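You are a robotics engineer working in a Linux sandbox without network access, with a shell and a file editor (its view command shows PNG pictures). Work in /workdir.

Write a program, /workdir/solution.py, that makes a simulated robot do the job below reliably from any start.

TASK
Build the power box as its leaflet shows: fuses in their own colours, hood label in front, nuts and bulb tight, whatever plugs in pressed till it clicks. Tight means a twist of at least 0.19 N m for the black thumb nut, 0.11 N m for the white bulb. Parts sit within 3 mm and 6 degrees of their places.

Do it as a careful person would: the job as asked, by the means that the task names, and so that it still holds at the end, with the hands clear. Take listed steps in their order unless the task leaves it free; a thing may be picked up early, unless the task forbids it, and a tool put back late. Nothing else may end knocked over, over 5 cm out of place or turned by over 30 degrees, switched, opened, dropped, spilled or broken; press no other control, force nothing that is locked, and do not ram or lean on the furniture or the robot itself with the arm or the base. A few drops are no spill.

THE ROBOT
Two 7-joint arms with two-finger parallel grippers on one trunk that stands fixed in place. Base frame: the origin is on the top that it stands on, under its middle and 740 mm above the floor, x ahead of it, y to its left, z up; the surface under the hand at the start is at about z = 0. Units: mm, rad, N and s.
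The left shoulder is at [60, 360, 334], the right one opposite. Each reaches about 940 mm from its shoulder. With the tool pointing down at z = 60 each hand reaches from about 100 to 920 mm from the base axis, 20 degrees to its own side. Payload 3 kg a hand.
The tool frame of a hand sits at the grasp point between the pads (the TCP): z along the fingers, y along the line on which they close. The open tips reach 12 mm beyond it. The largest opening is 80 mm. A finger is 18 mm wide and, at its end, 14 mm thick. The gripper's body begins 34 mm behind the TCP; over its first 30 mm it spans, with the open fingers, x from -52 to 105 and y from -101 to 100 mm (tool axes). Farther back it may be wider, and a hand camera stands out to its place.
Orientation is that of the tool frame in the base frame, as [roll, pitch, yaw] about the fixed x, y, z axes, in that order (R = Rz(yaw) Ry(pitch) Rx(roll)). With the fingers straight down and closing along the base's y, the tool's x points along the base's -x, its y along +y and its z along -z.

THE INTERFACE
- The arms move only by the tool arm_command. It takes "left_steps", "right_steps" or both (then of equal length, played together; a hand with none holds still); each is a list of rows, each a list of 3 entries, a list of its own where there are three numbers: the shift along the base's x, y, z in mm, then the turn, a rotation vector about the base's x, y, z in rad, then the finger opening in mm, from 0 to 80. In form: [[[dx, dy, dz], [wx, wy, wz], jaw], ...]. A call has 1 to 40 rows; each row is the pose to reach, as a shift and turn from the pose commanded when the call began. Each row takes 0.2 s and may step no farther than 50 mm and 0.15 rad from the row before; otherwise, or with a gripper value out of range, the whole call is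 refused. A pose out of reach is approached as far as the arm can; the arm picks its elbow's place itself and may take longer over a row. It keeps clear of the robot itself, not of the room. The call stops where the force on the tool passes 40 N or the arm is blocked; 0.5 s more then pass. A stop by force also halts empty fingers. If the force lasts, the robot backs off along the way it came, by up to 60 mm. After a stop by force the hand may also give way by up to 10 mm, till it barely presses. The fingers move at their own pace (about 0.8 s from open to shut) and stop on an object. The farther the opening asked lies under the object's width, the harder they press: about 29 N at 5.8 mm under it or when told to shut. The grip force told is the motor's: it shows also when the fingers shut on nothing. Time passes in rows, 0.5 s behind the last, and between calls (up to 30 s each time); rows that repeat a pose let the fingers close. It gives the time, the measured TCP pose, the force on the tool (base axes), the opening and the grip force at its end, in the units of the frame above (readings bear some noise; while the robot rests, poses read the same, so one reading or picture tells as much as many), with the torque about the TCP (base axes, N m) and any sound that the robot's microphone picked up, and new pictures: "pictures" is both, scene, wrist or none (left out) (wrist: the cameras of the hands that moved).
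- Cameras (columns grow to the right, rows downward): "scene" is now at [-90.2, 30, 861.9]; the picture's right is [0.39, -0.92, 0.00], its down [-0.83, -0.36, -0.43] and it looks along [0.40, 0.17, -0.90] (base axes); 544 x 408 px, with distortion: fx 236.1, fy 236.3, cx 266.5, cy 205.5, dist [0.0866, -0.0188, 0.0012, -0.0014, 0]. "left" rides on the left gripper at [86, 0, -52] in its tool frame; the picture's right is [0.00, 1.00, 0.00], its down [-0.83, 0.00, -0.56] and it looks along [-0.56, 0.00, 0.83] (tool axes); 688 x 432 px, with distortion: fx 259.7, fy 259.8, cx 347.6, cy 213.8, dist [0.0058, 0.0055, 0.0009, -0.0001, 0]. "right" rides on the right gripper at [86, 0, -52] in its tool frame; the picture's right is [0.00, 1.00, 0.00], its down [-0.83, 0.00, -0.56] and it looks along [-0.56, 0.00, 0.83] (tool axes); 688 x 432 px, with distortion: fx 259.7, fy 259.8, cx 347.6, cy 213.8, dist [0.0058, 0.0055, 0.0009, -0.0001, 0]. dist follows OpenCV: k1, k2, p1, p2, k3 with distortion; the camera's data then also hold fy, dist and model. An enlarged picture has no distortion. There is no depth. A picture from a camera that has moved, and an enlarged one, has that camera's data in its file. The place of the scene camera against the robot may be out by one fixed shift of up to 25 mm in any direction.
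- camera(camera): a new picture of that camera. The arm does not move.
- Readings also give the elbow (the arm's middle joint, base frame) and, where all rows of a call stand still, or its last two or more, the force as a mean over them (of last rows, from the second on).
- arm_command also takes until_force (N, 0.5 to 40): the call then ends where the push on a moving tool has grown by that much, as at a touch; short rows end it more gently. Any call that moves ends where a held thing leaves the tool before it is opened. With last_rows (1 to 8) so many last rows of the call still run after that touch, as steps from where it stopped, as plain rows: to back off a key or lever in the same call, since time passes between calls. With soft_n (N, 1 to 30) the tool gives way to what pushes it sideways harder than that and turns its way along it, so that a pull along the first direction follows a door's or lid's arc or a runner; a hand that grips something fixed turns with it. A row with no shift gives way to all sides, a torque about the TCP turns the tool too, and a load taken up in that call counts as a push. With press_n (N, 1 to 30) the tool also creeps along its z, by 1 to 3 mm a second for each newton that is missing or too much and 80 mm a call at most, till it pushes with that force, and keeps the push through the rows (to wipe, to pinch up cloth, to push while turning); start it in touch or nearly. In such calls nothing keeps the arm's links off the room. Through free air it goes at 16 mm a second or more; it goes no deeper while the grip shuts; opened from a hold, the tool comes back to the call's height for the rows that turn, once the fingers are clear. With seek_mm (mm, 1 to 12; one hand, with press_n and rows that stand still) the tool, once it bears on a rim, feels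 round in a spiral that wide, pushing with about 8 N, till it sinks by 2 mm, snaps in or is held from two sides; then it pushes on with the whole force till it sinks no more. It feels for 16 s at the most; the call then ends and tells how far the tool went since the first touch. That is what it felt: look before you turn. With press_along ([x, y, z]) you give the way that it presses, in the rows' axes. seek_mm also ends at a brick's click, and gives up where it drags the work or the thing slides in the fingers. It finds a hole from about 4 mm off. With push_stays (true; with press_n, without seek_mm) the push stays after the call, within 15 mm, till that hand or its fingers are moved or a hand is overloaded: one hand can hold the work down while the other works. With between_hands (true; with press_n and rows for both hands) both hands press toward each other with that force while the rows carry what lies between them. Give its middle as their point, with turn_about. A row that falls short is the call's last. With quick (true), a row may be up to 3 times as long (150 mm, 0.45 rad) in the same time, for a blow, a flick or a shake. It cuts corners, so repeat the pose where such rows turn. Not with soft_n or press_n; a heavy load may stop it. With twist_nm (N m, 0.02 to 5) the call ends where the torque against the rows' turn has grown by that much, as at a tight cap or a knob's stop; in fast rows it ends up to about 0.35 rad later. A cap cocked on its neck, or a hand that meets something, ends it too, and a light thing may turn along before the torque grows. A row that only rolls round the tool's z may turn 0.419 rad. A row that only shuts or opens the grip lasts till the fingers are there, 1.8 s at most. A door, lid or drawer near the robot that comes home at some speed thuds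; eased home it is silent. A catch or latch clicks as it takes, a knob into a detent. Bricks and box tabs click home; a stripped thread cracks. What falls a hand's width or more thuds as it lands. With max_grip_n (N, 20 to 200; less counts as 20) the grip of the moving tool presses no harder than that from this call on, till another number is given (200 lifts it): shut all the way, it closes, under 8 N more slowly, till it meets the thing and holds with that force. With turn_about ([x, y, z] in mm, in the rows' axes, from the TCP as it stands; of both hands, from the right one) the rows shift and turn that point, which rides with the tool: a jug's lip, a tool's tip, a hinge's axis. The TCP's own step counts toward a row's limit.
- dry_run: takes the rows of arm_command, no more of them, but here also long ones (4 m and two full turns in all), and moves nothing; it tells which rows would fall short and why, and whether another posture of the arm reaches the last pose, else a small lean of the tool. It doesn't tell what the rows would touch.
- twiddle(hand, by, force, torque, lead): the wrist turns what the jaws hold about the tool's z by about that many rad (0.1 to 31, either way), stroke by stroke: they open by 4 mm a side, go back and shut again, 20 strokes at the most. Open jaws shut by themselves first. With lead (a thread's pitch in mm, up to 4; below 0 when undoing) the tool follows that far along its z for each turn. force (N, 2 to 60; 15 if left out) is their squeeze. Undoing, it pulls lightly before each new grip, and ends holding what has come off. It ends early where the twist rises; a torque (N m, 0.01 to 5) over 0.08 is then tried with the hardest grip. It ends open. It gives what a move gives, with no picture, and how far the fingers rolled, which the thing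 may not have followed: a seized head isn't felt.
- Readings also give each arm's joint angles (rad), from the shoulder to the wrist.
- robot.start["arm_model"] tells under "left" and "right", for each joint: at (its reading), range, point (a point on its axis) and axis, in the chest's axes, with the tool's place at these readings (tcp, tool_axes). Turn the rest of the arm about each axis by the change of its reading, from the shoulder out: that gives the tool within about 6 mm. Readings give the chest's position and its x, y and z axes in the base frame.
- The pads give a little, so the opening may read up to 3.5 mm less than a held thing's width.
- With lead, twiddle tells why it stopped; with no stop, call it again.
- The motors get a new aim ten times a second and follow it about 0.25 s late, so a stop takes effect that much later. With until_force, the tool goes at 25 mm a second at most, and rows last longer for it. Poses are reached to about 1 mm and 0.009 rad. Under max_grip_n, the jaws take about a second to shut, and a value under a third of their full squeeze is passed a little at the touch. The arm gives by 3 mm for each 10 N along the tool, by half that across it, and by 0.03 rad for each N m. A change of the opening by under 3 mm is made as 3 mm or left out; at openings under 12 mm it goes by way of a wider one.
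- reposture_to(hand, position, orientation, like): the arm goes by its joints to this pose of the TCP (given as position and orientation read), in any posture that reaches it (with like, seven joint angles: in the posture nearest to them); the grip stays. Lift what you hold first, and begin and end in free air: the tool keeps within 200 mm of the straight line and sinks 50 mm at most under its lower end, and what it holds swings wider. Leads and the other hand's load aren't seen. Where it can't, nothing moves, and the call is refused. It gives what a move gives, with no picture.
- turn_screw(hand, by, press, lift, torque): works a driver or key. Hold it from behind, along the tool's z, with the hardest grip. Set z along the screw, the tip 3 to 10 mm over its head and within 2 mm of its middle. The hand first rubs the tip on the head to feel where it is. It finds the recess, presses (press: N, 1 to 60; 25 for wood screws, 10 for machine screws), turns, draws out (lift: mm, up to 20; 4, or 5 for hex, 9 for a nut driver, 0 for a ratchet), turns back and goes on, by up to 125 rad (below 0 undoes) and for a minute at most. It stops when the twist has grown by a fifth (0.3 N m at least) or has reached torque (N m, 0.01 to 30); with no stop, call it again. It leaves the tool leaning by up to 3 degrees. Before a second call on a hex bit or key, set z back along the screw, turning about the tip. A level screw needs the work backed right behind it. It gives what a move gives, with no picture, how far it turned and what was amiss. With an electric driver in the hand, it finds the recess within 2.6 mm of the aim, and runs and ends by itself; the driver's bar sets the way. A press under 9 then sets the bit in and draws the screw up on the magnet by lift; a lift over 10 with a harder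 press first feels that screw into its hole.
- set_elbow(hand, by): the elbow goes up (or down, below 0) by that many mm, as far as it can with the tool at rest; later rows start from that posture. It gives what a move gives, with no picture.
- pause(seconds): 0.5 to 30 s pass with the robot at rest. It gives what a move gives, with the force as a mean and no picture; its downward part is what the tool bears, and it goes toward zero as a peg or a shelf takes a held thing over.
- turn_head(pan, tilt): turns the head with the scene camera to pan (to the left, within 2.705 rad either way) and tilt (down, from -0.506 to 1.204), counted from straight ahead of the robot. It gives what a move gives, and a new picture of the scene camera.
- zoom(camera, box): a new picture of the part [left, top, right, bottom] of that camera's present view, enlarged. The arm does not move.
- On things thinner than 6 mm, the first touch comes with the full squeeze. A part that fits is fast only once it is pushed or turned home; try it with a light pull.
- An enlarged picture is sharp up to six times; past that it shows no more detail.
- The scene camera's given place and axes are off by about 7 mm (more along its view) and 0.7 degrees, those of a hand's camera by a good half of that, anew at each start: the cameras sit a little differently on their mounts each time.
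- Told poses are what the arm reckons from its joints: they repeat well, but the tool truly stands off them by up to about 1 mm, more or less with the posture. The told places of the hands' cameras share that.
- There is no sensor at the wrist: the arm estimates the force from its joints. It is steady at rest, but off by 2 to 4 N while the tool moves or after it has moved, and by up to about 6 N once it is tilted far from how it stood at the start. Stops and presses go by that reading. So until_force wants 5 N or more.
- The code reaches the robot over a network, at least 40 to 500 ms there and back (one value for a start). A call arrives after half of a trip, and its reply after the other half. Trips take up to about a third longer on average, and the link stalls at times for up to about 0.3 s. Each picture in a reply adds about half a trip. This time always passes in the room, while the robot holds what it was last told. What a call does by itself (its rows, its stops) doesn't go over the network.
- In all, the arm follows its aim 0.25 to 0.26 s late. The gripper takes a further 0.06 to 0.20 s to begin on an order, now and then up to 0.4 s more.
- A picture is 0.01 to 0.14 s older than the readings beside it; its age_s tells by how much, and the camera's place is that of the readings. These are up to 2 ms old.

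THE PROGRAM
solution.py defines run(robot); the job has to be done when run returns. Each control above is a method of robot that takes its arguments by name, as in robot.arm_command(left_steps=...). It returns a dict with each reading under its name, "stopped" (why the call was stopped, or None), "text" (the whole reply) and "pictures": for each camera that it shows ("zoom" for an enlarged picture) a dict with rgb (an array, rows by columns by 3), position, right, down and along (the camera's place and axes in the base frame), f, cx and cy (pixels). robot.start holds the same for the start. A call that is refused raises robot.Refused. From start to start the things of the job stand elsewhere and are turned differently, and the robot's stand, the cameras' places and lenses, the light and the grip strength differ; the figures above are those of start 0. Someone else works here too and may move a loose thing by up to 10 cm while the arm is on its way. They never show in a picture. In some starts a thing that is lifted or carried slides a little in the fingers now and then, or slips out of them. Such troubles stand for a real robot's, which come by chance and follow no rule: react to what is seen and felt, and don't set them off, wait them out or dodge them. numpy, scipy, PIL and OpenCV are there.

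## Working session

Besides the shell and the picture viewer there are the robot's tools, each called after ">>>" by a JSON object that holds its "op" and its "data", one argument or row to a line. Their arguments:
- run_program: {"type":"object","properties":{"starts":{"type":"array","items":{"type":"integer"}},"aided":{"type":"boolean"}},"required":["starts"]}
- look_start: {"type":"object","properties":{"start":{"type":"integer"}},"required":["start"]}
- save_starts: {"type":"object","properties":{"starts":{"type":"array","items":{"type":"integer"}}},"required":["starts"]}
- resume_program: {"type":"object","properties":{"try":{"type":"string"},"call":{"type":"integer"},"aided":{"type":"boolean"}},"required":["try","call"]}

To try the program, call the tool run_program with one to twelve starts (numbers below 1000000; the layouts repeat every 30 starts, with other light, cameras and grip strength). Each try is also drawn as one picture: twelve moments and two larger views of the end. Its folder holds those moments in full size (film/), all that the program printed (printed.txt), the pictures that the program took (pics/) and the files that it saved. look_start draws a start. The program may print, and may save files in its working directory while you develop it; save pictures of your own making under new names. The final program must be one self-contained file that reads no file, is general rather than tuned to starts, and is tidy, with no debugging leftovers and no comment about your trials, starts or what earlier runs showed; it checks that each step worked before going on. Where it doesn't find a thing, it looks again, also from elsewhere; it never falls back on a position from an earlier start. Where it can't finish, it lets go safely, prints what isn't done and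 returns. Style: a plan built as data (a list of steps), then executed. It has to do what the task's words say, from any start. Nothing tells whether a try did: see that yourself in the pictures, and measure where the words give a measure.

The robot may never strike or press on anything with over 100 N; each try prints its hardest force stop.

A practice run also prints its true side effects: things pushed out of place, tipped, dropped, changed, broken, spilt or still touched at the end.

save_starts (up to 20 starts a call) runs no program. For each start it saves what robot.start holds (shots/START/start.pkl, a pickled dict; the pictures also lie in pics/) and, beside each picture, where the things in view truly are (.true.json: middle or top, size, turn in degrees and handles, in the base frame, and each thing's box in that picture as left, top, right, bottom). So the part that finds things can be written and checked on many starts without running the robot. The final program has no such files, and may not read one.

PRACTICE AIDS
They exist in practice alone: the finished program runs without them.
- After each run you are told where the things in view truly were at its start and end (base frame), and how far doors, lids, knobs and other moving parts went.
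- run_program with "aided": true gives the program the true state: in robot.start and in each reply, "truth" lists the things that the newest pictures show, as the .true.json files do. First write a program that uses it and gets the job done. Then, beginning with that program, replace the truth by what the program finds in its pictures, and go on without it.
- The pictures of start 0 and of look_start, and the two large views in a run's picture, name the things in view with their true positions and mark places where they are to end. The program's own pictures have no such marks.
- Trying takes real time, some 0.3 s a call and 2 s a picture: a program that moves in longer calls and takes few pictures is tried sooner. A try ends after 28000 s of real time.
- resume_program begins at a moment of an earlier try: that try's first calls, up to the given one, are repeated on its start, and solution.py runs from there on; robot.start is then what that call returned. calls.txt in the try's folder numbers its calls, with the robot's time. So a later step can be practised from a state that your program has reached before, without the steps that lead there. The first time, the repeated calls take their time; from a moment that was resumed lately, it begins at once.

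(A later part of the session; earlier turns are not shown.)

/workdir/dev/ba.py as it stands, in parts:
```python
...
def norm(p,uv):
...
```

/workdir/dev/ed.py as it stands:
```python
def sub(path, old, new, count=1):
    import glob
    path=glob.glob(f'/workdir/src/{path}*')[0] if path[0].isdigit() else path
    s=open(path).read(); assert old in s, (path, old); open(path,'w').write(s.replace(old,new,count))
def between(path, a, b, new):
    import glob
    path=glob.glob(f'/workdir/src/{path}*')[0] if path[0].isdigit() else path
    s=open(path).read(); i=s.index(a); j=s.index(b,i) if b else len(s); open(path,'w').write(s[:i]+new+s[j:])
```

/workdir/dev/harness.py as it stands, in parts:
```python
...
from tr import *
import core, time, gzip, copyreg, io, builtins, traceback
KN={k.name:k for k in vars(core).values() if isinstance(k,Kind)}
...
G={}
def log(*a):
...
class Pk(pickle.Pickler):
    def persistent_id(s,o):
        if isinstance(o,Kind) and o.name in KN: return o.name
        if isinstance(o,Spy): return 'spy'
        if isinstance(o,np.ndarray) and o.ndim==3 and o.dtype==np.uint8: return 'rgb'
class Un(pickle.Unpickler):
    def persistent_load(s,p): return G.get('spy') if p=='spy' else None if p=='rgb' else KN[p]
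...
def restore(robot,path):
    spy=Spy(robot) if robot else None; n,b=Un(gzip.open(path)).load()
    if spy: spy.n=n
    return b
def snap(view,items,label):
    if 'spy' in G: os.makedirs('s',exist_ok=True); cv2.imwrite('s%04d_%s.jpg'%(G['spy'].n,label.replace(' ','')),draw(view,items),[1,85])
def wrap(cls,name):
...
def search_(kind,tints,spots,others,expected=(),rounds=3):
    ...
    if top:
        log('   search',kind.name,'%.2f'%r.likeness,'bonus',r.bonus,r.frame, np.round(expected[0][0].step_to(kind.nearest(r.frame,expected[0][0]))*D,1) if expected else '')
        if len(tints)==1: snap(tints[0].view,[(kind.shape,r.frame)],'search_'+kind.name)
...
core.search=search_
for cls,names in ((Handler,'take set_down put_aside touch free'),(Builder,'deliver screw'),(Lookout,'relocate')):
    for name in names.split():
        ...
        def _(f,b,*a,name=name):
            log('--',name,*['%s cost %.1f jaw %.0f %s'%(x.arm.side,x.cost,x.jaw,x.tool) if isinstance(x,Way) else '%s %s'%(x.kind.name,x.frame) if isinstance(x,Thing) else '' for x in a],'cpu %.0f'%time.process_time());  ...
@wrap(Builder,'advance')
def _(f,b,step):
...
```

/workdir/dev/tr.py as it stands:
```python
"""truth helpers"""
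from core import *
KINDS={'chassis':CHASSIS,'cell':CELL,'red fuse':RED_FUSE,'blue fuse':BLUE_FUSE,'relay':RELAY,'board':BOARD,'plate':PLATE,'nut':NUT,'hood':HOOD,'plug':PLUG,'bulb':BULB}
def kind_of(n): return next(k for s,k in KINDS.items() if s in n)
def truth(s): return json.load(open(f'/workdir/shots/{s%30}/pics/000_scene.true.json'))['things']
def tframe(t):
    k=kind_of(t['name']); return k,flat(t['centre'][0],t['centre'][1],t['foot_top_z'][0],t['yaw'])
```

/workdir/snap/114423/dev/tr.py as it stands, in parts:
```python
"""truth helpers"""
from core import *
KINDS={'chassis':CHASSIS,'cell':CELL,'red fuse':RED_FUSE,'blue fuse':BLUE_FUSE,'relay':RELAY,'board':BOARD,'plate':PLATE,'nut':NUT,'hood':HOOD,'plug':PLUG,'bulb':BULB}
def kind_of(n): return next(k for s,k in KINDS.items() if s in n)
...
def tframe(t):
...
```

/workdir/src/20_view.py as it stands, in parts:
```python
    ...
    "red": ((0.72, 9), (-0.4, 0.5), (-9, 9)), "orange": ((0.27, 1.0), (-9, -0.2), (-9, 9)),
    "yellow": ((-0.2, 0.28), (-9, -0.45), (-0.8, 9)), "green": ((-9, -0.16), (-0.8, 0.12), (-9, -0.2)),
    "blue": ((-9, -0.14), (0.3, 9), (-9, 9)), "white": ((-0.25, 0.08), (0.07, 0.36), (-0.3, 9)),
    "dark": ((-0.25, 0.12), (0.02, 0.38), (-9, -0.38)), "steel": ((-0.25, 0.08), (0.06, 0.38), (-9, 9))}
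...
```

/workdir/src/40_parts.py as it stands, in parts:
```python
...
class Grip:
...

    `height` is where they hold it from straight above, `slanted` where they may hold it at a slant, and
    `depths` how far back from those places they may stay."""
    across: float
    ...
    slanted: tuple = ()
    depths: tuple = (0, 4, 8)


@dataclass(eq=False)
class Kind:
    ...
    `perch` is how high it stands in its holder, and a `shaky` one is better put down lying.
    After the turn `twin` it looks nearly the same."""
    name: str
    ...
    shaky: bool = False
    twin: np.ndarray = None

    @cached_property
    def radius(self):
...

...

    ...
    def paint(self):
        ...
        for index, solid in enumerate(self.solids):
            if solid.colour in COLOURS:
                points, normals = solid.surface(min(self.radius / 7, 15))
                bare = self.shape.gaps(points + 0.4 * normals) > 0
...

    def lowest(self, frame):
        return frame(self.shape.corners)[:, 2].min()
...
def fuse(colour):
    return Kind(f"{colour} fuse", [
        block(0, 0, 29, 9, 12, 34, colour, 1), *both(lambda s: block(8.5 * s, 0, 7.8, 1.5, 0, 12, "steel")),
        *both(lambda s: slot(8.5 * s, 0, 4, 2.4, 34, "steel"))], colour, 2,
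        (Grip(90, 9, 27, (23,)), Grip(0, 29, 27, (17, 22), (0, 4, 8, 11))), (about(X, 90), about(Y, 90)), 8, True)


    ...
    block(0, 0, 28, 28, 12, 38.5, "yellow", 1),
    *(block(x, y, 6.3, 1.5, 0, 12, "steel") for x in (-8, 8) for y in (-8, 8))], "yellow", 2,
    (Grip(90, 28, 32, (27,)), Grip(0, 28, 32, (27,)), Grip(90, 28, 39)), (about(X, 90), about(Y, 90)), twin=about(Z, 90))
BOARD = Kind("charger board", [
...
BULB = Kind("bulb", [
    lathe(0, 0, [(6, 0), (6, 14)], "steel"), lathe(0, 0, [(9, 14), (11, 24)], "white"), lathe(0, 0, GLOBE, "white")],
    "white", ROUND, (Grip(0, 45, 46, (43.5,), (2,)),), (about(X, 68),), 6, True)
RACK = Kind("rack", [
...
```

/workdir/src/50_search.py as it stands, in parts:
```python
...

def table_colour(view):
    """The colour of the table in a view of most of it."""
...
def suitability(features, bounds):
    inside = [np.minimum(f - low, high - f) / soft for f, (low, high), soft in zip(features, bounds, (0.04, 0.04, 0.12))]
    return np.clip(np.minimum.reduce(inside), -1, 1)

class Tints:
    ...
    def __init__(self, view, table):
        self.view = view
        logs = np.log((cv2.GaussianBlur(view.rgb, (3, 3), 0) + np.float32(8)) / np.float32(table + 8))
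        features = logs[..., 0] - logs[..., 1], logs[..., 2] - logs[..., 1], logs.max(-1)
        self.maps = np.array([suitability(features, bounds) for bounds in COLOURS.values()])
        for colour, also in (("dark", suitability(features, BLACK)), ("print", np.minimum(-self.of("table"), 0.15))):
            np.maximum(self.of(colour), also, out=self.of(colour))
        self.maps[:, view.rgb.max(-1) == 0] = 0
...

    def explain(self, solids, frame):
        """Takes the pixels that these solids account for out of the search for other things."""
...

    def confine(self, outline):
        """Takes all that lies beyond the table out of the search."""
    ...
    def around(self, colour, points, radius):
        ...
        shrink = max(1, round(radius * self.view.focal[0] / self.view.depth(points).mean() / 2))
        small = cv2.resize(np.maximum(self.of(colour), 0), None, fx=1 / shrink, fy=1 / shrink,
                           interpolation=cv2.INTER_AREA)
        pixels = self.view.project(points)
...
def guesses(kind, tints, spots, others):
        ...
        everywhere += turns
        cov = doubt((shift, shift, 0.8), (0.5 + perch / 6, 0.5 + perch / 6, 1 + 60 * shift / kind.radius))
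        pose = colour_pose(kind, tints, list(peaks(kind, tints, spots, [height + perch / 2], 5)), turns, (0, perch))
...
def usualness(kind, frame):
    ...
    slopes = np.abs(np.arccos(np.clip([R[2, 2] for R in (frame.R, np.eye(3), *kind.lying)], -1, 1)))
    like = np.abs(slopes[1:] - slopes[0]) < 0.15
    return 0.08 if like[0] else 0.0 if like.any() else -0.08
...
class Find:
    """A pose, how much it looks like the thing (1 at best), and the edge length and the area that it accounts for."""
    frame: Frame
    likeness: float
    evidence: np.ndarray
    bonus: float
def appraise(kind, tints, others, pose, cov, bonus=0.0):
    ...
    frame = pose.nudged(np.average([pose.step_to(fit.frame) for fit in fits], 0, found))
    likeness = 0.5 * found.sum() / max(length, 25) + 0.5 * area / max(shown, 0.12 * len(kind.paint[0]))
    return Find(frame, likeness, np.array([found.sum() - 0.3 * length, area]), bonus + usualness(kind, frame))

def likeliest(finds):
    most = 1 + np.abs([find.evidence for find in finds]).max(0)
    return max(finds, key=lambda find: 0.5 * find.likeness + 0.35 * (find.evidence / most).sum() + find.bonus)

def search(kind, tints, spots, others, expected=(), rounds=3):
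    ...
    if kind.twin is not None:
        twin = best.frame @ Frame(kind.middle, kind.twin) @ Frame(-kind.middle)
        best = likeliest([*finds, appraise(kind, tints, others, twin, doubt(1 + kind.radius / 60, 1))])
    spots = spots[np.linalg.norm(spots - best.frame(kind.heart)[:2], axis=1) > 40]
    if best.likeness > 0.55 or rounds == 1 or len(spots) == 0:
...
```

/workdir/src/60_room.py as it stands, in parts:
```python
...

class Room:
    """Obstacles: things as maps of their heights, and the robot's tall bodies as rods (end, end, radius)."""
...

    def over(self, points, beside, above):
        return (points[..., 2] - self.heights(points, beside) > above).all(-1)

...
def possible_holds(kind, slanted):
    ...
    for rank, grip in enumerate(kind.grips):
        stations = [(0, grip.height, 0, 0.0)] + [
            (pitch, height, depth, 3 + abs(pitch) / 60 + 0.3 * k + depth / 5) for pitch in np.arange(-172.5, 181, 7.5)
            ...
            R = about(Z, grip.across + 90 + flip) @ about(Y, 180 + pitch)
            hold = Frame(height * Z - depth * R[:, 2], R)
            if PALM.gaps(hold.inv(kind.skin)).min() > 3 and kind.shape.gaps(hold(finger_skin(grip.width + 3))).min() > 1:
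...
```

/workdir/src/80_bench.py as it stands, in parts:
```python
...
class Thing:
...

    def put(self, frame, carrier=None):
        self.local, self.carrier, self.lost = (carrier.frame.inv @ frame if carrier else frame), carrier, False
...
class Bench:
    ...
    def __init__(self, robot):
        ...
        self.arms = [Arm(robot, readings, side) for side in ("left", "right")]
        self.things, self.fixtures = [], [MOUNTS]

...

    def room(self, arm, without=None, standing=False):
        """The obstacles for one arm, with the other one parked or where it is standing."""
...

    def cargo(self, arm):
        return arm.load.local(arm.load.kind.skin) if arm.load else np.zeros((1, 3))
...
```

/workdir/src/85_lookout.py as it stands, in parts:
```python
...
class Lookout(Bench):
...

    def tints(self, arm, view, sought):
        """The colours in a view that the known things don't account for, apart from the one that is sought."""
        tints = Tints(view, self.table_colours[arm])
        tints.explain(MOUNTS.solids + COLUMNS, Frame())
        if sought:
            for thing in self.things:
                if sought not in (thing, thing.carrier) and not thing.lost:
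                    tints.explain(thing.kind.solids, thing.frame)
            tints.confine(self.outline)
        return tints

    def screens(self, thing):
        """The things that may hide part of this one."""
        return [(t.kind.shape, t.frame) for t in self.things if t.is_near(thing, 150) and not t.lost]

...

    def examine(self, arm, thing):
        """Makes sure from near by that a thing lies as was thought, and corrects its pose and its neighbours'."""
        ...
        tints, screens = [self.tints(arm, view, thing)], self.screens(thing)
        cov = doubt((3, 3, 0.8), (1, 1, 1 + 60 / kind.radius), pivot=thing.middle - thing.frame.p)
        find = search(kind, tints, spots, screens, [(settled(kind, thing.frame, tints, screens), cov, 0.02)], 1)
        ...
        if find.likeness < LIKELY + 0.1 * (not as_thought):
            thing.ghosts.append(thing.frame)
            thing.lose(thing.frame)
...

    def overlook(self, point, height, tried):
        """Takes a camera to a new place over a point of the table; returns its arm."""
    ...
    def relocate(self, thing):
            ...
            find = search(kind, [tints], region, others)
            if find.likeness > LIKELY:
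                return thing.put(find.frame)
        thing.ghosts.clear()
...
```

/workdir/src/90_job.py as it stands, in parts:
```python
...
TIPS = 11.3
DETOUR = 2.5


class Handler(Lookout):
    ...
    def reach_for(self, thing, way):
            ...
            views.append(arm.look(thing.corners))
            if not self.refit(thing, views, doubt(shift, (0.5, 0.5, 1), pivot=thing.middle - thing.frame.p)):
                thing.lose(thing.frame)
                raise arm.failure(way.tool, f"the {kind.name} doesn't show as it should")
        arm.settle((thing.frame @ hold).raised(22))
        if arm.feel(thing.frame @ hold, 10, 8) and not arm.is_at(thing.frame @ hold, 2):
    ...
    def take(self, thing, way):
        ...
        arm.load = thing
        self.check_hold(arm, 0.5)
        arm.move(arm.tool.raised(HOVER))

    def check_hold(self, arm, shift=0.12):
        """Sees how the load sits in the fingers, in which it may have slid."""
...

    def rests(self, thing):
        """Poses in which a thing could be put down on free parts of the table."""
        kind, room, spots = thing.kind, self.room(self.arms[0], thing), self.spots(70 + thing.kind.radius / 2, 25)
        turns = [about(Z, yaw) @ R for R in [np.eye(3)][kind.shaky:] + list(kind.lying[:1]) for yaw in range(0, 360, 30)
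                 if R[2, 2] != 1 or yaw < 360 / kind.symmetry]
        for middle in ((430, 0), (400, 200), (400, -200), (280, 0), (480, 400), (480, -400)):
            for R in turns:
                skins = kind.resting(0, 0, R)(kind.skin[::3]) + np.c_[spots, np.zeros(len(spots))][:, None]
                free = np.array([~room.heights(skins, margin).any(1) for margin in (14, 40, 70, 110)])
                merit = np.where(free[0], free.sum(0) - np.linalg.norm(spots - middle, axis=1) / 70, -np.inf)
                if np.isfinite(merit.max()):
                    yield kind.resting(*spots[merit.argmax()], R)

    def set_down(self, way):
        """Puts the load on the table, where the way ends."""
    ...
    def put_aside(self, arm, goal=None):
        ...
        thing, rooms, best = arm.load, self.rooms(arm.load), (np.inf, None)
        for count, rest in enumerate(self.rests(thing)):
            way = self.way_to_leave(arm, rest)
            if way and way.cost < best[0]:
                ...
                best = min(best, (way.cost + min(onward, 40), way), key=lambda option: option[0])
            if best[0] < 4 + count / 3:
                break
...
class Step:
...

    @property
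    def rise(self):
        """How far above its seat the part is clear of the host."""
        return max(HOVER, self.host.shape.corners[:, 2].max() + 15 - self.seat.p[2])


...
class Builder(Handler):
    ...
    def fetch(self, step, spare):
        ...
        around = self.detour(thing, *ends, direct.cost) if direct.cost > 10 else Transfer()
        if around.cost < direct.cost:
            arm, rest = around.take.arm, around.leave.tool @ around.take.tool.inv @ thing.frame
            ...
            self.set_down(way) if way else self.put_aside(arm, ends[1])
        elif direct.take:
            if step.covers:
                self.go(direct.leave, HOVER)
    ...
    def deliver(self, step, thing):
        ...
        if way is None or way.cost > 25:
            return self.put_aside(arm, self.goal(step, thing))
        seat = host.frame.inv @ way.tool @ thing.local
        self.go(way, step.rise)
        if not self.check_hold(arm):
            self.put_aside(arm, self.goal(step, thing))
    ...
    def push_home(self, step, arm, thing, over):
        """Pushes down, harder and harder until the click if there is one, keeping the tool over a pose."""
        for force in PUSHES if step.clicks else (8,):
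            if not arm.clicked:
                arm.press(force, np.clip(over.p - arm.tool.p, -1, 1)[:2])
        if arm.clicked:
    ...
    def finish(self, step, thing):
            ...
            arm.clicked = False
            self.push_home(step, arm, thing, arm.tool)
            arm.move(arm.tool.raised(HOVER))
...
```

View /workdir/dev/v/a.png

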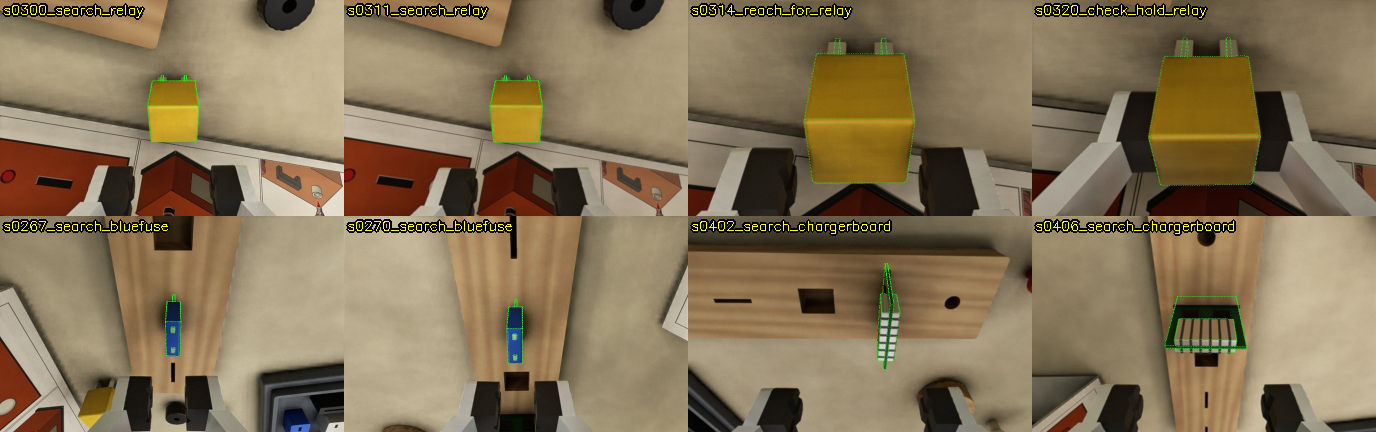

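```bash
cd /workdir/dev && cat > colstat.py <<'E'
from harness import *
from PIL import Image
import re
def pics_by_pose(run):
    out=[]
    for f in glob.glob(f'{run}/pics/*_zoom.json'): out.append((int(os.path.basename(f).split('_')[0]),f))
    return [f for _,f in sorted(out)]
def load(f):
    d=json.load(open(f)); d['rgb']=np.array(Image.open(f[:-4]+'png').convert('RGB')); return d
S={}
for run in sys.argv[1:]:
    b=restore(None,sorted(glob.glob(run+'/state_*.pkl'))[0]); fs=pics_by_pose(run); J=[json.load(open(f)) for f in fs]; P=np.array([j['position'] for j in J])
    last=None
    for l in open(run+'/log.txt'):
        m=re.match(r'\d+ (arm_co|repost) (\w) .*-> t \S+ (\S+) (\S+) (\S+)',l)
        if m: last=m[2],np.array([float(m[k]) for k in (3,4,5)])
        m=re.match(r'   search (.*) (\S+) bonus \S+ \[(.*?)\] \[(.*?)\] \[(.*)\]',l)
        if not m or float(m[2])<.15 or np.abs(np.array(m[5].split(),float)[:3]).max()>25: continue
        k=KN[m[1]]; f=Frame(np.array(m[3].split(),float),Rotation.from_euler('ZYX',np.array(m[4].split(),float),degrees=True).as_matrix()); arm=b.arms[last[0]=='r']
        tools=np.array([(Frame(j['position'],np.array([j['right'],j['down'],j['along']]).T)@arm.mount.inv).p for j in J]); i=np.linalg.norm(tools-last[1],axis=1).argmin()
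        v=View(load(fs[i]),arm.correction); table=b.table_colours[arm]
        fit=fit_edges([(k.shape,v)],f,doubt(.5,.5))
        if fit.support<.45: continue
        logs=np.log((cv2.GaussianBlur(v.rgb,(3,3),0)+np.float32(8))/np.float32(table+8)); F=np.dstack([logs[...,0]-logs[...,1],logs[...,2]-logs[...,1],logs.max(-1)])
        p,n,c=k.paint; rays=unit(f.inv(v.frame.p)-p); ok=((rays*n).sum(1)>.3)&~k.shape.hides(f.inv(v.frame.p),p+.3*n)&v.inside(v.project(f(p)),2)
        u=v.project(f(p[ok])).round().astype(int)
        for ci in set(c[ok]): S.setdefault((k.name,list(COLOURS)[ci]),[]).append(F[u[:,1],u[:,0]][c[ok]==ci])
for (name,col),L in sorted(S.items()):
    A=np.vstack(L); good=[(np.maximum(suitability(a.T,COLOURS[col]),suitability(a.T,BLACK) if col=='dark' else -1)).mean() for a in L]
    print('%-14s %-6s %2d'%(name,col,len(L)),*(np.percentile(A[:,j],[3,15,50,85,97]) for j in range(3)),'score min %.2f med %.2f'%(min(good),np.median(good)))
E
python colstat.py ../runs/033_start6 ../runs/034_start{76,77,79,80}
```

```text
blue fuse      blue    4 [-0.78 -0.74 -0.56 -0.28  0.06] [0.25 0.7  0.88 0.93 0.98] [-0.93 -0.73 -0.1   0.18  0.37] score min 0.72 med 0.78
blue fuse      steel   4 [-0.16 -0.15 -0.09  0.14  0.14] [-0.19 -0.17  0.28  0.38  0.44] [-0.44 -0.3   0.04  0.28  0.37] score min -0.50 med -0.33
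bulb           steel   2 [-0.07 -0.06 -0.04 -0.01  0.01] [-0.1  -0.08  0.03  0.11  0.12] [-0.5  -0.49 -0.25  0.28  0.47] score min -0.36 med -0.30
bulb           white   3 [-0.08 -0.07 -0.05 -0.04 -0.01] [-0.01  0.07  0.11  0.15  0.17] [-0.4  -0.02  0.28  0.58  0.65] score min 0.35 med 0.62
cell           blue   23 [-0.74 -0.66 -0.55 -0.39  0.26] [0.38 0.46 0.52 0.57 0.62] [-0.84 -0.62 -0.39 -0.13  0.04] score min 0.79 med 0.85
cell           red    23 [0.34 1.11 1.34 1.48 1.54] [-0.06  0.01  0.07  0.19  0.35] [-0.58 -0.43 -0.28 -0.1   0.2 ] score min 0.50 med 0.83
cell           steel  23 [-0.12 -0.09 -0.08 -0.03  0.06] [-0.04  0.1   0.19  0.21  0.25] [-0.63 -0.14  0.41  0.65  0.75] score min -0.46 med 1.00
charger board  green   3 [-0.8  -0.68 -0.03  0.16  0.25] [-0.8  -0.71 -0.24 -0.11  0.05] [-2.12 -1.91 -1.18 -0.36 -0.19] score min -0.18 med -0.14
charger board  white   3 [-0.39 -0.1  -0.07 -0.06 -0.04] [-0.07  0.1   0.16  0.17  0.18] [-0.47 -0.32 -0.06  0.47  0.54] score min 0.07 med 0.64
contact plate  dark    3 [-0.08 -0.08 -0.05  0.21  0.44] [-0.14  0.    0.15  0.19  0.19] [-2.36 -1.98 -1.51 -1.04 -0.78] score min 0.63 med 1.00
contact plate  orange  3 [0.07 0.4  0.44 0.48 0.49] [-0.72 -0.68 -0.6  -0.44  0.04] [-1.94 -0.43 -0.25  0.15  0.23] score min 0.73 med 0.75
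hood           dark    2 [-0.09 -0.07 -0.02  0.21  0.49] [0.03 0.1  0.16 0.2  0.2 ] [-2.44 -2.06 -1.53 -1.32 -1.07] score min 0.78 med 0.89
hood           orange  2 [-0.08  0.2   0.58  0.68  0.71] [-0.58 -0.52 -0.4  -0.02  0.17] [-1.55 -0.16  0.09  0.34  0.56] score min 0.58 med 0.61
hood           white   1 [-0.06 -0.05 -0.01  0.02  0.03] [0.14 0.14 0.14 0.15 0.15] [0.54 0.55 0.58 0.61 0.62] score min 1.00 med 1.00
plug           red     2 [0.68 0.79 1.22 1.54 1.62] [-0.29 -0.2   0.01  0.13  0.2 ] [-0.94 -0.72 -0.27  0.13  0.16] score min 0.80 med 0.87
red fuse       red     5 [0.47 0.83 1.4  1.54 1.66] [-0.29 -0.18 -0.02  0.07  0.15] [-0.96 -0.79 -0.25  0.09  0.19] score min 0.71 med 0.79
red fuse       steel   5 [0.05 0.09 0.2  0.31 0.94] [-0.23 -0.21  0.11  0.14  0.15] [-0.66 -0.59 -0.09  0.15  0.33] score min -1.00 med -0.98
relay          steel   9 [-0.    0.01  0.03  0.06  0.13] [-0.39 -0.18 -0.11 -0.08 -0.06] [-1.05 -0.8  -0.69 -0.52 -0.4 ] score min -1.00 med -1.00
relay          yellow  9 [0.03 0.09 0.16 0.2  0.23] [-1.49 -1.37 -1.17 -0.64 -0.46] [-0.84 -0.44  0.02  0.2   0.3 ] score min 0.26 med 0.96
thumb nut      dark    7 [-0.12 -0.09 -0.05  0.04  0.09] [-0.14 -0.07  0.15  0.2   0.23] [-2.24 -2.   -1.18 -0.73 -0.55] score min 0.90 med 0.96
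```

```bash
cd /workdir && python - <<'E'
import sys; sys.path.insert(0,'dev')
from ed import *
# --- memory
between('60','class Room:','    def over(self','''class Relief:
    """Things as maps of their heights."""

    CORNER, SIZE = np.array([-400, -1000]), (2000, 1400)

    def __init__(self, items):
        self.maps, self.outlines = {}, []
        for kind, frame in items:
            for solid in (s for s in kind.solids if not s.mark):
                rings = frame(solid.rings)
                for layer in zip(rings[:-1], rings[1:]):
                    points = np.vstack(layer)
                    hull = cv2.convexHull(np.round((points[:, :2] - self.CORNER) * 16).astype(np.int32))
                    self.outlines.append((10 * points[:, 2].max(), hull))
        self.outlines.sort(key=lambda outline: outline[0])

    def heights(self, points, margin):
        """The greatest height within `margin` of each point's place."""
        if margin not in self.maps:
            self.maps[margin] = grid = np.zeros(self.SIZE, np.uint16)
            for top, hull in self.outlines:
                cv2.fillConvexPoly(grid, hull, top, shift=4)
                cv2.polylines(grid, [hull], True, top, max(1, int(2 * margin - 1)), shift=4)
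        cells = np.clip(points[..., :2] - self.CORNER + 0.5, 0, np.array(self.SIZE[::-1]) - 1).astype(int)
        return self.maps[margin][cells[..., 1], cells[..., 0]] / 10


@dataclass
class Room:
    """Obstacles: the things' relief, and the robot's tall bodies as rods (end, end, radius)."""
    relief: Relief
    rods: list

''')
sub('60','self.heights(points, beside)','self.relief.heights(points, beside)')
between('80','    def room(self','    def cargo','''    def relief(self, without=None):
        """The relief of all that isn't in a hand; it is made anew only when something has moved."""
        items = [(t.kind, t.frame) for t in self.things if t is not without and t.carrier not in self.arms]
        key = len(self.fixtures), *(frame.p.tobytes() for _, frame in items)
        if key not in self.reliefs:
            self.reliefs = {**dict(list(self.reliefs.items())[-1:]), key: Relief([(kind, Frame()) for kind in self.fixtures] + items)}
        return self.reliefs[key]

    def room(self, arm, without=None, standing=False):
        """The obstacles for one arm, with the other one parked or where it is standing."""
        other = self.other(arm)
        return Room(self.relief(without), [*TRUNK, *other.rods(other.q if standing else PARKED)])

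    def rooms(self, without):
        return {arm: self.room(arm, without) for arm in self.arms}

''')
sub('80','self.things, self.fixtures = [], [MOUNTS]','self.things, self.fixtures, self.reliefs = [], [MOUNTS], {}')
sub('50','''        self.maps = np.array([suitability(features, bounds) for bounds in COLOURS.values()])
        for colour, also in (("dark", suitability(features, BLACK)), ("print", np.minimum(-self.of("table"), 0.15))):''',
'''        self.maps = np.array([suitability(features, bounds) for bounds in COLOURS.values()])
        black = suitability(features, BLACK)
        for colour, also in (("dark", black), ("green", np.minimum(black, 0.4)), ("print", np.minimum(-self.of("table"), 0.15))):''')
sub('50','return np.clip(np.minimum.reduce(inside), -1, 1)','return np.clip(np.minimum.reduce(inside), -1, 1).astype(np.float16)')
sub('50','''cv2.resize(np.maximum(self.of(colour), 0), None, fx=1 / shrink, fy=1 / shrink,
                           interpolation=cv2.INTER_AREA)''','''cv2.resize(np.maximum(np.float32(self.of(colour)), 0), None, fx=1 / shrink, fy=1 / shrink,
                           interpolation=cv2.INTER_AREA)''')
# --- colours
s=open('src/40_parts.py').read()
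s=s.replace('7.8, 1.5, 0, 12, "steel")','7.8, 1.5, 0, 12, "mirror")').replace('4, 2.4, 34, "steel")','4, 2.4, 34, "mirror")').replace('6.3, 1.5, 0, 12, "steel")','6.3, 1.5, 0, 12, "mirror")').replace('[(6, 0), (6, 14)], "steel")','[(6, 0), (6, 14)], "mirror")')
open('src/40_parts.py','w').write(s)
sub('20','"yellow": ((-0.2, 0.28), (-9, -0.45), (-0.8, 9))','"yellow": ((-0.2, 0.3), (-9, -0.42), (-1.1, 9))')
sub('20','"white": ((-0.25, 0.08), (0.07, 0.36), (-0.3, 9))','"white": ((-0.25, 0.08), (0.06, 0.36), (-0.4, 9))')
# --- search
sub('50','''    like = np.abs(slopes[1:] - slopes[0]) < 0.15''','''    like = np.abs(slopes[1:] - slopes[0]) < 0.09''')
sub('50','cov = doubt((shift, shift, 0.8), (0.5 + perch / 6','cov = doubt((shift, shift, RESTING), (0.5 + perch / 6')
sub('50','''def table_colour(view):''','''RESTING = 0.35


def table_colour(view):''')
sub('50','''    """A pose, how much it looks like the thing (1 at best), and the edge length and the area that it accounts for."""
    frame: Frame
    likeness: float
''','''    """A pose, how much its edges and all of it look like the thing (1 at best), and the edges and area that it explains."""
    frame: Frame
    support: float
    likeness: float
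''')
between('50','    likeness = 0.5 * found.sum()','\n\ndef likeliest','''    support = found.sum() / max(length, 25)
    likeness = 0.5 * support + 0.5 * area / max(shown, 0.12 * len(kind.paint[0]))
    return Find(frame, support, likeness, np.array([found.sum() - 0.3 * length, area]), bonus + usualness(kind, frame))
''')
between('50','        twin = best.frame @','    spots = spots[','''        best = likeliest([*finds, appraise(kind, tints, others, kind.twin_of(best.frame), doubt(1 + kind.radius / 60, 1))])
''')
sub('40','''    def lowest(self, frame):''','''    def twin_of(self, frame):
        return frame @ Frame(self.middle, self.twin) @ Frame(-self.middle)

    def lowest(self, frame):''')
sub('40','''After the turn `twin` it looks nearly the same."""''','''After the turn `twin` it looks nearly the same; if that is `subtle`, it shows only from very near."""''')
sub('40','''    twin: np.ndarray = None
''','''    twin: np.ndarray = None
    subtle: bool = False
''')
sub('40','twin=about(Z, 90))','\n    twin=about(Z, 90), subtle=True)')
sub('40','about(Y, 90)), \n','about(Y, 90)),\n')
# sphere holds
sub('40','''    `depths` how far back from those places they may stay."""''','''    `depths` how far back from those places they may stay. On a ball they may also be rolled."""''')
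sub('40','''    depths: tuple = (0, 4, 8)
''','''    depths: tuple = (0, 4, 8)
    rolls: tuple = (0,)
''')
sub('40','(Grip(0, 45, 46, (43.5,), (2,)),)','(Grip(0, 45, 46, (43.5,), (2,), (0, -25, 25, -50, 50)),)')
between('60','        stations = [(0, grip.height','            hold = Frame(height','''        stations = [(0, 0, grip.height, 0, 0.0)] + [
            (pitch, roll, height, depth, 3 + abs(pitch) / 60 + abs(roll) / 40 + 0.3 * k + depth / 5)
            for pitch in np.arange(-172.5, 181, 7.5) for roll in grip.rolls
            for k, height in enumerate(grip.slanted) for depth in grip.depths if slanted]
        for (pitch, roll, height, depth, price), flip in itertools.product(stations, (0, 180)[:1 + kind.symmetry % 2]):
            R = about(Z, grip.across + 90 + flip) @ about(Y, 180 + pitch) @ about(Z, roll)
''')
# --- lookout
between('85','    def tints(self','    def screens','''    def tints(self, arm, view, sought):
        """The colours in a view that the known things don't account for, apart from the one that is sought."""
        tints = Tints(view, self.table_colours[arm])
        if sought and not sought.lost:
            tints.reserve(sought.corners)
        tints.explain(MOUNTS.solids + COLUMNS, Frame())
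        if sought:
            for thing in self.things:
                if sought not in (thing, thing.carrier) and not thing.lost:
                    tints.explain(thing.kind.solids, thing.frame)
            tints.confine(self.outline)
        return tints

''')
sub('50','''    def explain(self, solids, frame):''','''    def reserve(self, corners):
        """Keeps the pixels on a body in the search, whatever lies behind it."""
        self.reserved[tuple(self.cover(corners, 3))] = True

    def explain(self, solids, frame):''')
between('50','            if solid.colour in COLOURS:\n                own','    def confine','''            own = self.of(solid.colour)[rows, columns] > -0.9 if solid.colour in COLOURS else ~self.reserved[rows, columns]
            rows, columns = rows[own], columns[own]
            self.maps[:, rows, columns] = np.where(self.maps[:, rows, columns] == 0, 0, self.TAKEN)

''')
sub('50','''        self.view = view
        logs''','''        self.view, self.reserved = view, np.zeros(view.rgb.shape[:2], bool)
        logs''')
between('85','        cov = doubt((3, 3, 0.8)','            thing.ghosts.append','''        cov = doubt((3, 3, thing.height_doubt), (1, 1, 1 + 60 / kind.radius), pivot=thing.middle - thing.frame.p)
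        find = search(kind, tints, spots, screens, [(settled(kind, thing.frame, tints, screens), cov, 0.02)], 1)
        if kind.subtle and kind.alike(thing.frame, kind.twin_of(find.frame), 12, 15):
            find.frame = kind.twin_of(find.frame)
        as_thought = kind.alike(thing.frame, find.frame, 12, 15)
        if not (self.is_credible(thing, find, 0.1) or as_thought and (find.likeness > LIKELY or find.support > 0.5)):
''')
sub('85','''    def examine(self''','''    def is_credible(self, thing, find, caution=0):
        """Whether a find looks enough like the thing, and doesn't float."""
        skin = find.frame(thing.kind.skin)
        return find.likeness > LIKELY + caution and (skin[:, 2] - self.relief(thing).heights(skin, 9)).min() < 12

    def examine(self''')
sub('85','''            if find.likeness > LIKELY:
                return''','''            if self.is_credible(thing, find):
                return''')
sub('80','''    def put(self, frame''','''    @property
    def height_doubt(self):
        return RESTING if usualness(self.kind, self.frame) >= 0 else 1.5

    def put(self, frame''')
# --- handling
between('90','            if not self.refit(thing, views, doubt(shift','        arm.settle((thing.frame @ hold).raised(22))','''            cov = doubt((shift, shift, min(shift, thing.height_doubt)), (0.5, 0.5, 1), pivot=thing.middle - thing.frame.p)
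            if kind.subtle:
                self.tell_from_twin(thing, views[-1])
            if not self.refit(thing, views, cov):
                thing.lose(thing.frame)
                raise arm.failure(way.tool, f"the {kind.name} doesn't show as it should")
''')
sub('85','''    def overlook(self''','''    def tell_from_twin(self, thing, view):
        """Looks from very near whether a thing is the other way round than was thought."""
        thought = self.fit(thing, [view], doubt(1, 1))
        twin = fit_edges([(thing.kind.shape, view)], thing.kind.twin_of(thought.frame), doubt(0.4, 0.4), self.screens(thing))
        if twin.support > thought.support + 0.04:
            thing.put(thing.kind.twin_of(thing.frame))
            raise Setback(f"the {thing.kind.name} is turned otherwise than was thought")

    def overlook(self''')
sub('90','''        self.check_hold(arm, 0.5)
        arm.move(arm.tool.raised(HOVER))
''','''        arm.move(arm.tool.raised(HOVER))
        self.check_hold(arm, 0.5)
''')
between('90','    def rests(self','    def set_down','''    def rests(self, thing):
        """Poses in which a thing could be put down on free parts of the table, each with a price."""
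        kind, relief, spots = thing.kind, self.relief(thing), self.spots(70 + thing.kind.radius / 2, 25)
        for stances, price in ((([np.eye(3)][kind.shaky:] + list(kind.lying[:1])), 0), ([np.eye(3)][:kind.shaky], 20)):
            turns = [about(Z, yaw) @ R for R in stances for yaw in range(0, 360, 30) if R[2, 2] != 1 or yaw < 360 / kind.symmetry]
            for middle, R in itertools.product(REST_AREAS, turns):
                skins = kind.resting(0, 0, R)(kind.skin[::3]) + np.c_[spots, np.zeros(len(spots))][:, None]
                free = np.array([~relief.heights(skins, margin).any(1) for margin in (16, 40, 62, 110)])
                merit = np.where(free[0], free.sum(0) - np.linalg.norm(spots - middle, axis=1) / 70, -np.inf)
                if np.isfinite(merit.max()):
                    yield kind.resting(*spots[merit.argmax()], R), price

''')
sub('90','DETOUR = 2.5\n','DETOUR = 2.5\nREST_AREAS = [(430, 0), (400, 200), (400, -200), (280, 0), (480, 400), (480, -400)]\n')
between('90','        for count, rest in enumerate(self.rests(thing)):\n            way = self.way_to_leave','            if best[0] < 4','''        for count, (rest, price) in enumerate(self.rests(thing)):
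            way = price < best[0] and self.way_to_leave(arm, rest)
            if way and way.cost + price < best[0]:
                onward = best_transfer(stops(thing.kind, rest, rooms), goal, best[0] - way.cost).cost if goal and not price else 0
                best = min(best, (way.cost + price + min(onward, 15), way), key=lambda option: option[0])
''')
sub('90','''        for count, rest in enumerate(self.rests(thing)):
            between''','''        for count, rest in enumerate(rest for rest, price in self.rests(thing) if not price):
            between''')
sub('90','''        elif direct.take:
''','''        elif direct.cost < 30:
''')
sub('90','''        if around.cost < direct.cost:''','''        if around.cost < min(direct.cost, 60):''')
sub('90','''        for force in PUSHES if step.clicks else (8,):
            if not arm.clicked:
''','''        for force in PUSHES if step.clicks else (8,):
            if not arm.clicked and (step.clicks or arm.tool.p[2] > over.p[2] + 2.5):
''')
sub('90','''            self.push_home(step, arm, thing, arm.tool)''','''            self.push_home(step, arm, thing, arm.tool.raised(-step.mouth))''')
sub('90','''            self.put_aside(arm, self.goal(step, thing))
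            raise Setback(f"the {step.part.name} didn't go in")''','''            self.put_aside(arm, self.goal(step, thing))
            if step.part.subtle and not thing.lost:
                thing.put(step.part.twin_of(thing.frame))
            raise Setback(f"the {step.part.name} didn't go in")''')
# harness
sub('dev/harness.py','''        if isinstance(o,Spy): return 'spy'
''','''        if isinstance(o,Spy): return 'spy'
        if isinstance(o,Relief): return 'rgb'
''')
sub('dev/harness.py','''    if spy: spy.n=n
''','''    if spy: spy.n=n
    b.reliefs={}
''')
sub('dev/harness.py','''for cls,names in''','''@wrap(Lookout,'examine')
def _(f,b,arm,t):
    if 'spy' in G:
        with gzip.open('ex_%04d.pkl'%G['spy'].n,'wb',1) as o: Pk(o).dump((G['spy'].n,b))
        log('   examine',arm.side,b.things.index(t))
    return f(b,arm,t)
for cls,names in''')
sub('dev/harness.py',"import core, time,","import warnings; warnings.filterwarnings('ignore',message='Gimbal')\nimport resource, core, time,")
sub('dev/harness.py',"'cpu %.0f'%time.process_time())\ndef whole","'cpu %.0f'%time.process_time(),'MB',resource.getrusage(0).ru_maxrss//1024)\ndef whole")
sub('dev/harness.py',"'%.2f'%r.likeness,'bonus'","'%.2f'%r.likeness,'s%.2f'%r.support,'bonus'")
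E
cat dev/tplan.py; cd dev;  export OMP_NUM_THREADS=1; A=(7 21 31 32 34 44 48 53 59 60 63 65 66 68 69 70 71 72 73 75); (python tsearch.py ${A[@]:0:10} > /tmp/a.txt 2>&1 &  /usr/bin/time -v python tsearch.py ${A[@]:10} > /tmp/b.txt 2>&1; wait); cat /tmp/a.txt /tmp/b.txt | grep -v "^\s" | sed 's/ ce[4-7][0-9] / /g;s/ ce[4-7][0-9] / /g'; grep Maxim /tmp/b.txt
```

```text
"""offline: direct transfers for all layouts"""
from harness import *
import time
class Fake:
    Refused=Exception
    def __init__(s,lay): s.start=pickle.load(open(f'/workdir/shots/{lay}/start.pkl','rb'))
def bench(lay,cls=None):
    b=(cls or Bench)(Fake(lay)); out,items=pickle.load(open(f'/workdir/dev/lay/{lay}.pkl','rb'))
    b.things=[Thing(KN[k],Frame(p,R)) for k,p,R in items]; return b,out
if __name__=='__main__':
    for lay in map(int,sys.argv[1:]):
        b,out=bench(lay); ch=b.first(CHASSIS); hood=b.first(HOOD); t0=time.time(); txt=[]
        steps=[(CELL,ch,flat(x,y,14)) for x,y in WELLS]+[(RED_FUSE,ch,flat(78,-42,18)),(BLUE_FUSE,ch,flat(78,42,18)),(RELAY,ch,flat(78,0,18)),(BOARD,ch,flat(119.1,0,14)),(PLATE,ch,flat(-40,0,82)),
          (NUT,ch,flat(-112,0,88)),(NUT,ch,flat(32,0,88)),(HOOD,ch,flat(0,0,14)),(PLUG,hood,flat(92,0,107)),(BULB,hood,flat(-92,0,108))]
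        for k,host,seat in steps:
            rise=max(50,host.kind.shape.corners[:,2].max()+15-seat.p[2]); best=None
            for t in [t for t in b.things if t.kind is k and t.carrier is None]:
                tr=plan_transfer(k,t.frame,host.frame@seat,b.rooms(t),rise)
                if best is None or tr.cost<best[0].cost: best=(tr,t)
                if tr.cost<3: break
            tr,t=best; s='%s%.0f%s'%(k.name[:2],min(tr.cost,99),tr.take.arm.side[0].upper() if tr.take else '')
            if k in(NUT,BULB):
                w=Stop(k.holds[0],host.frame@seat,b.rooms(t)).all_ways(); s+='(%d/%d)'%tuple(sum(x.arm is a and x.cost<3 for x in w) for a in b.arms)
            txt.append(s); t.put(host.frame@seat,host)
        print(lay,'%.0fs'%(time.time()-t0),' '.join(txt),'ch %d,%d'%tuple(ch.frame.p[:2]),flush=True)
7 24s ho78 ch77 le79@535,-68,8 co74 ra62 ce60 bu83!(9mm tilt 21/0 yaw 0) bu50 re70 ch54 pl71 re73 bl81 th84 th84
21 21s ho73 ch75 le75@544,42,-1 co73 ra76 ce57 ce74!(5mm tilt 178/0 yaw 0) bu75 bu79 re74 ch55 pl62!(3mm tilt 2/180 yaw 0) re79 bl60 th85 th81
31 19s ho74 ch76 le79@553,-121,3 co79 ra74 ce66 bu87 bu67 re76 ch53 pl59 re75 bl79 th85 th85
32 30s ho73 ch72 le77@556,259,0 co82 ra79 ce53 bu75 bu66 re75 ch52 pl67 re69 bl67 th84 th78
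34 25s ho73 ch77 le74@533,298,0 co79 ra74 ce57 bu78 bu74 re69 ch50 pl65 re73 bl69 th82 th83
44 26s ho76 ch74 le74@547,-55,0 co72 ra65 ce55 bu85 bu45 re69 ch46 pl71 re68 bl76 th84 th85
48 20s ho75 ch78 le80@491,167,-1 co80 ra74 ce64 bu73 bu74 re74 ch58 pl77 re80 bl75 th84 th85
53 22s ho69 ch75 le79@549,155,0 co82 ra70 ce58 bu78 bu76 re73 ch32!(12mm tilt 10/3 yaw -1) pl68 re56 bl66 th86 th84
59 24s ho76 ch75 le79@543,279,-2 co75 ra71 ce56 bu71 bu76 re78 ch56 pl71 re74 bl73 th83 th81
60 22s ho75 ch76 le78@505,207,-1 co81 ra58 ce61 bu81 bu63 re81 ch57 pl69 re80 bl73 th86 th87
bash: line 425: /usr/bin/time: No such file or directory
```

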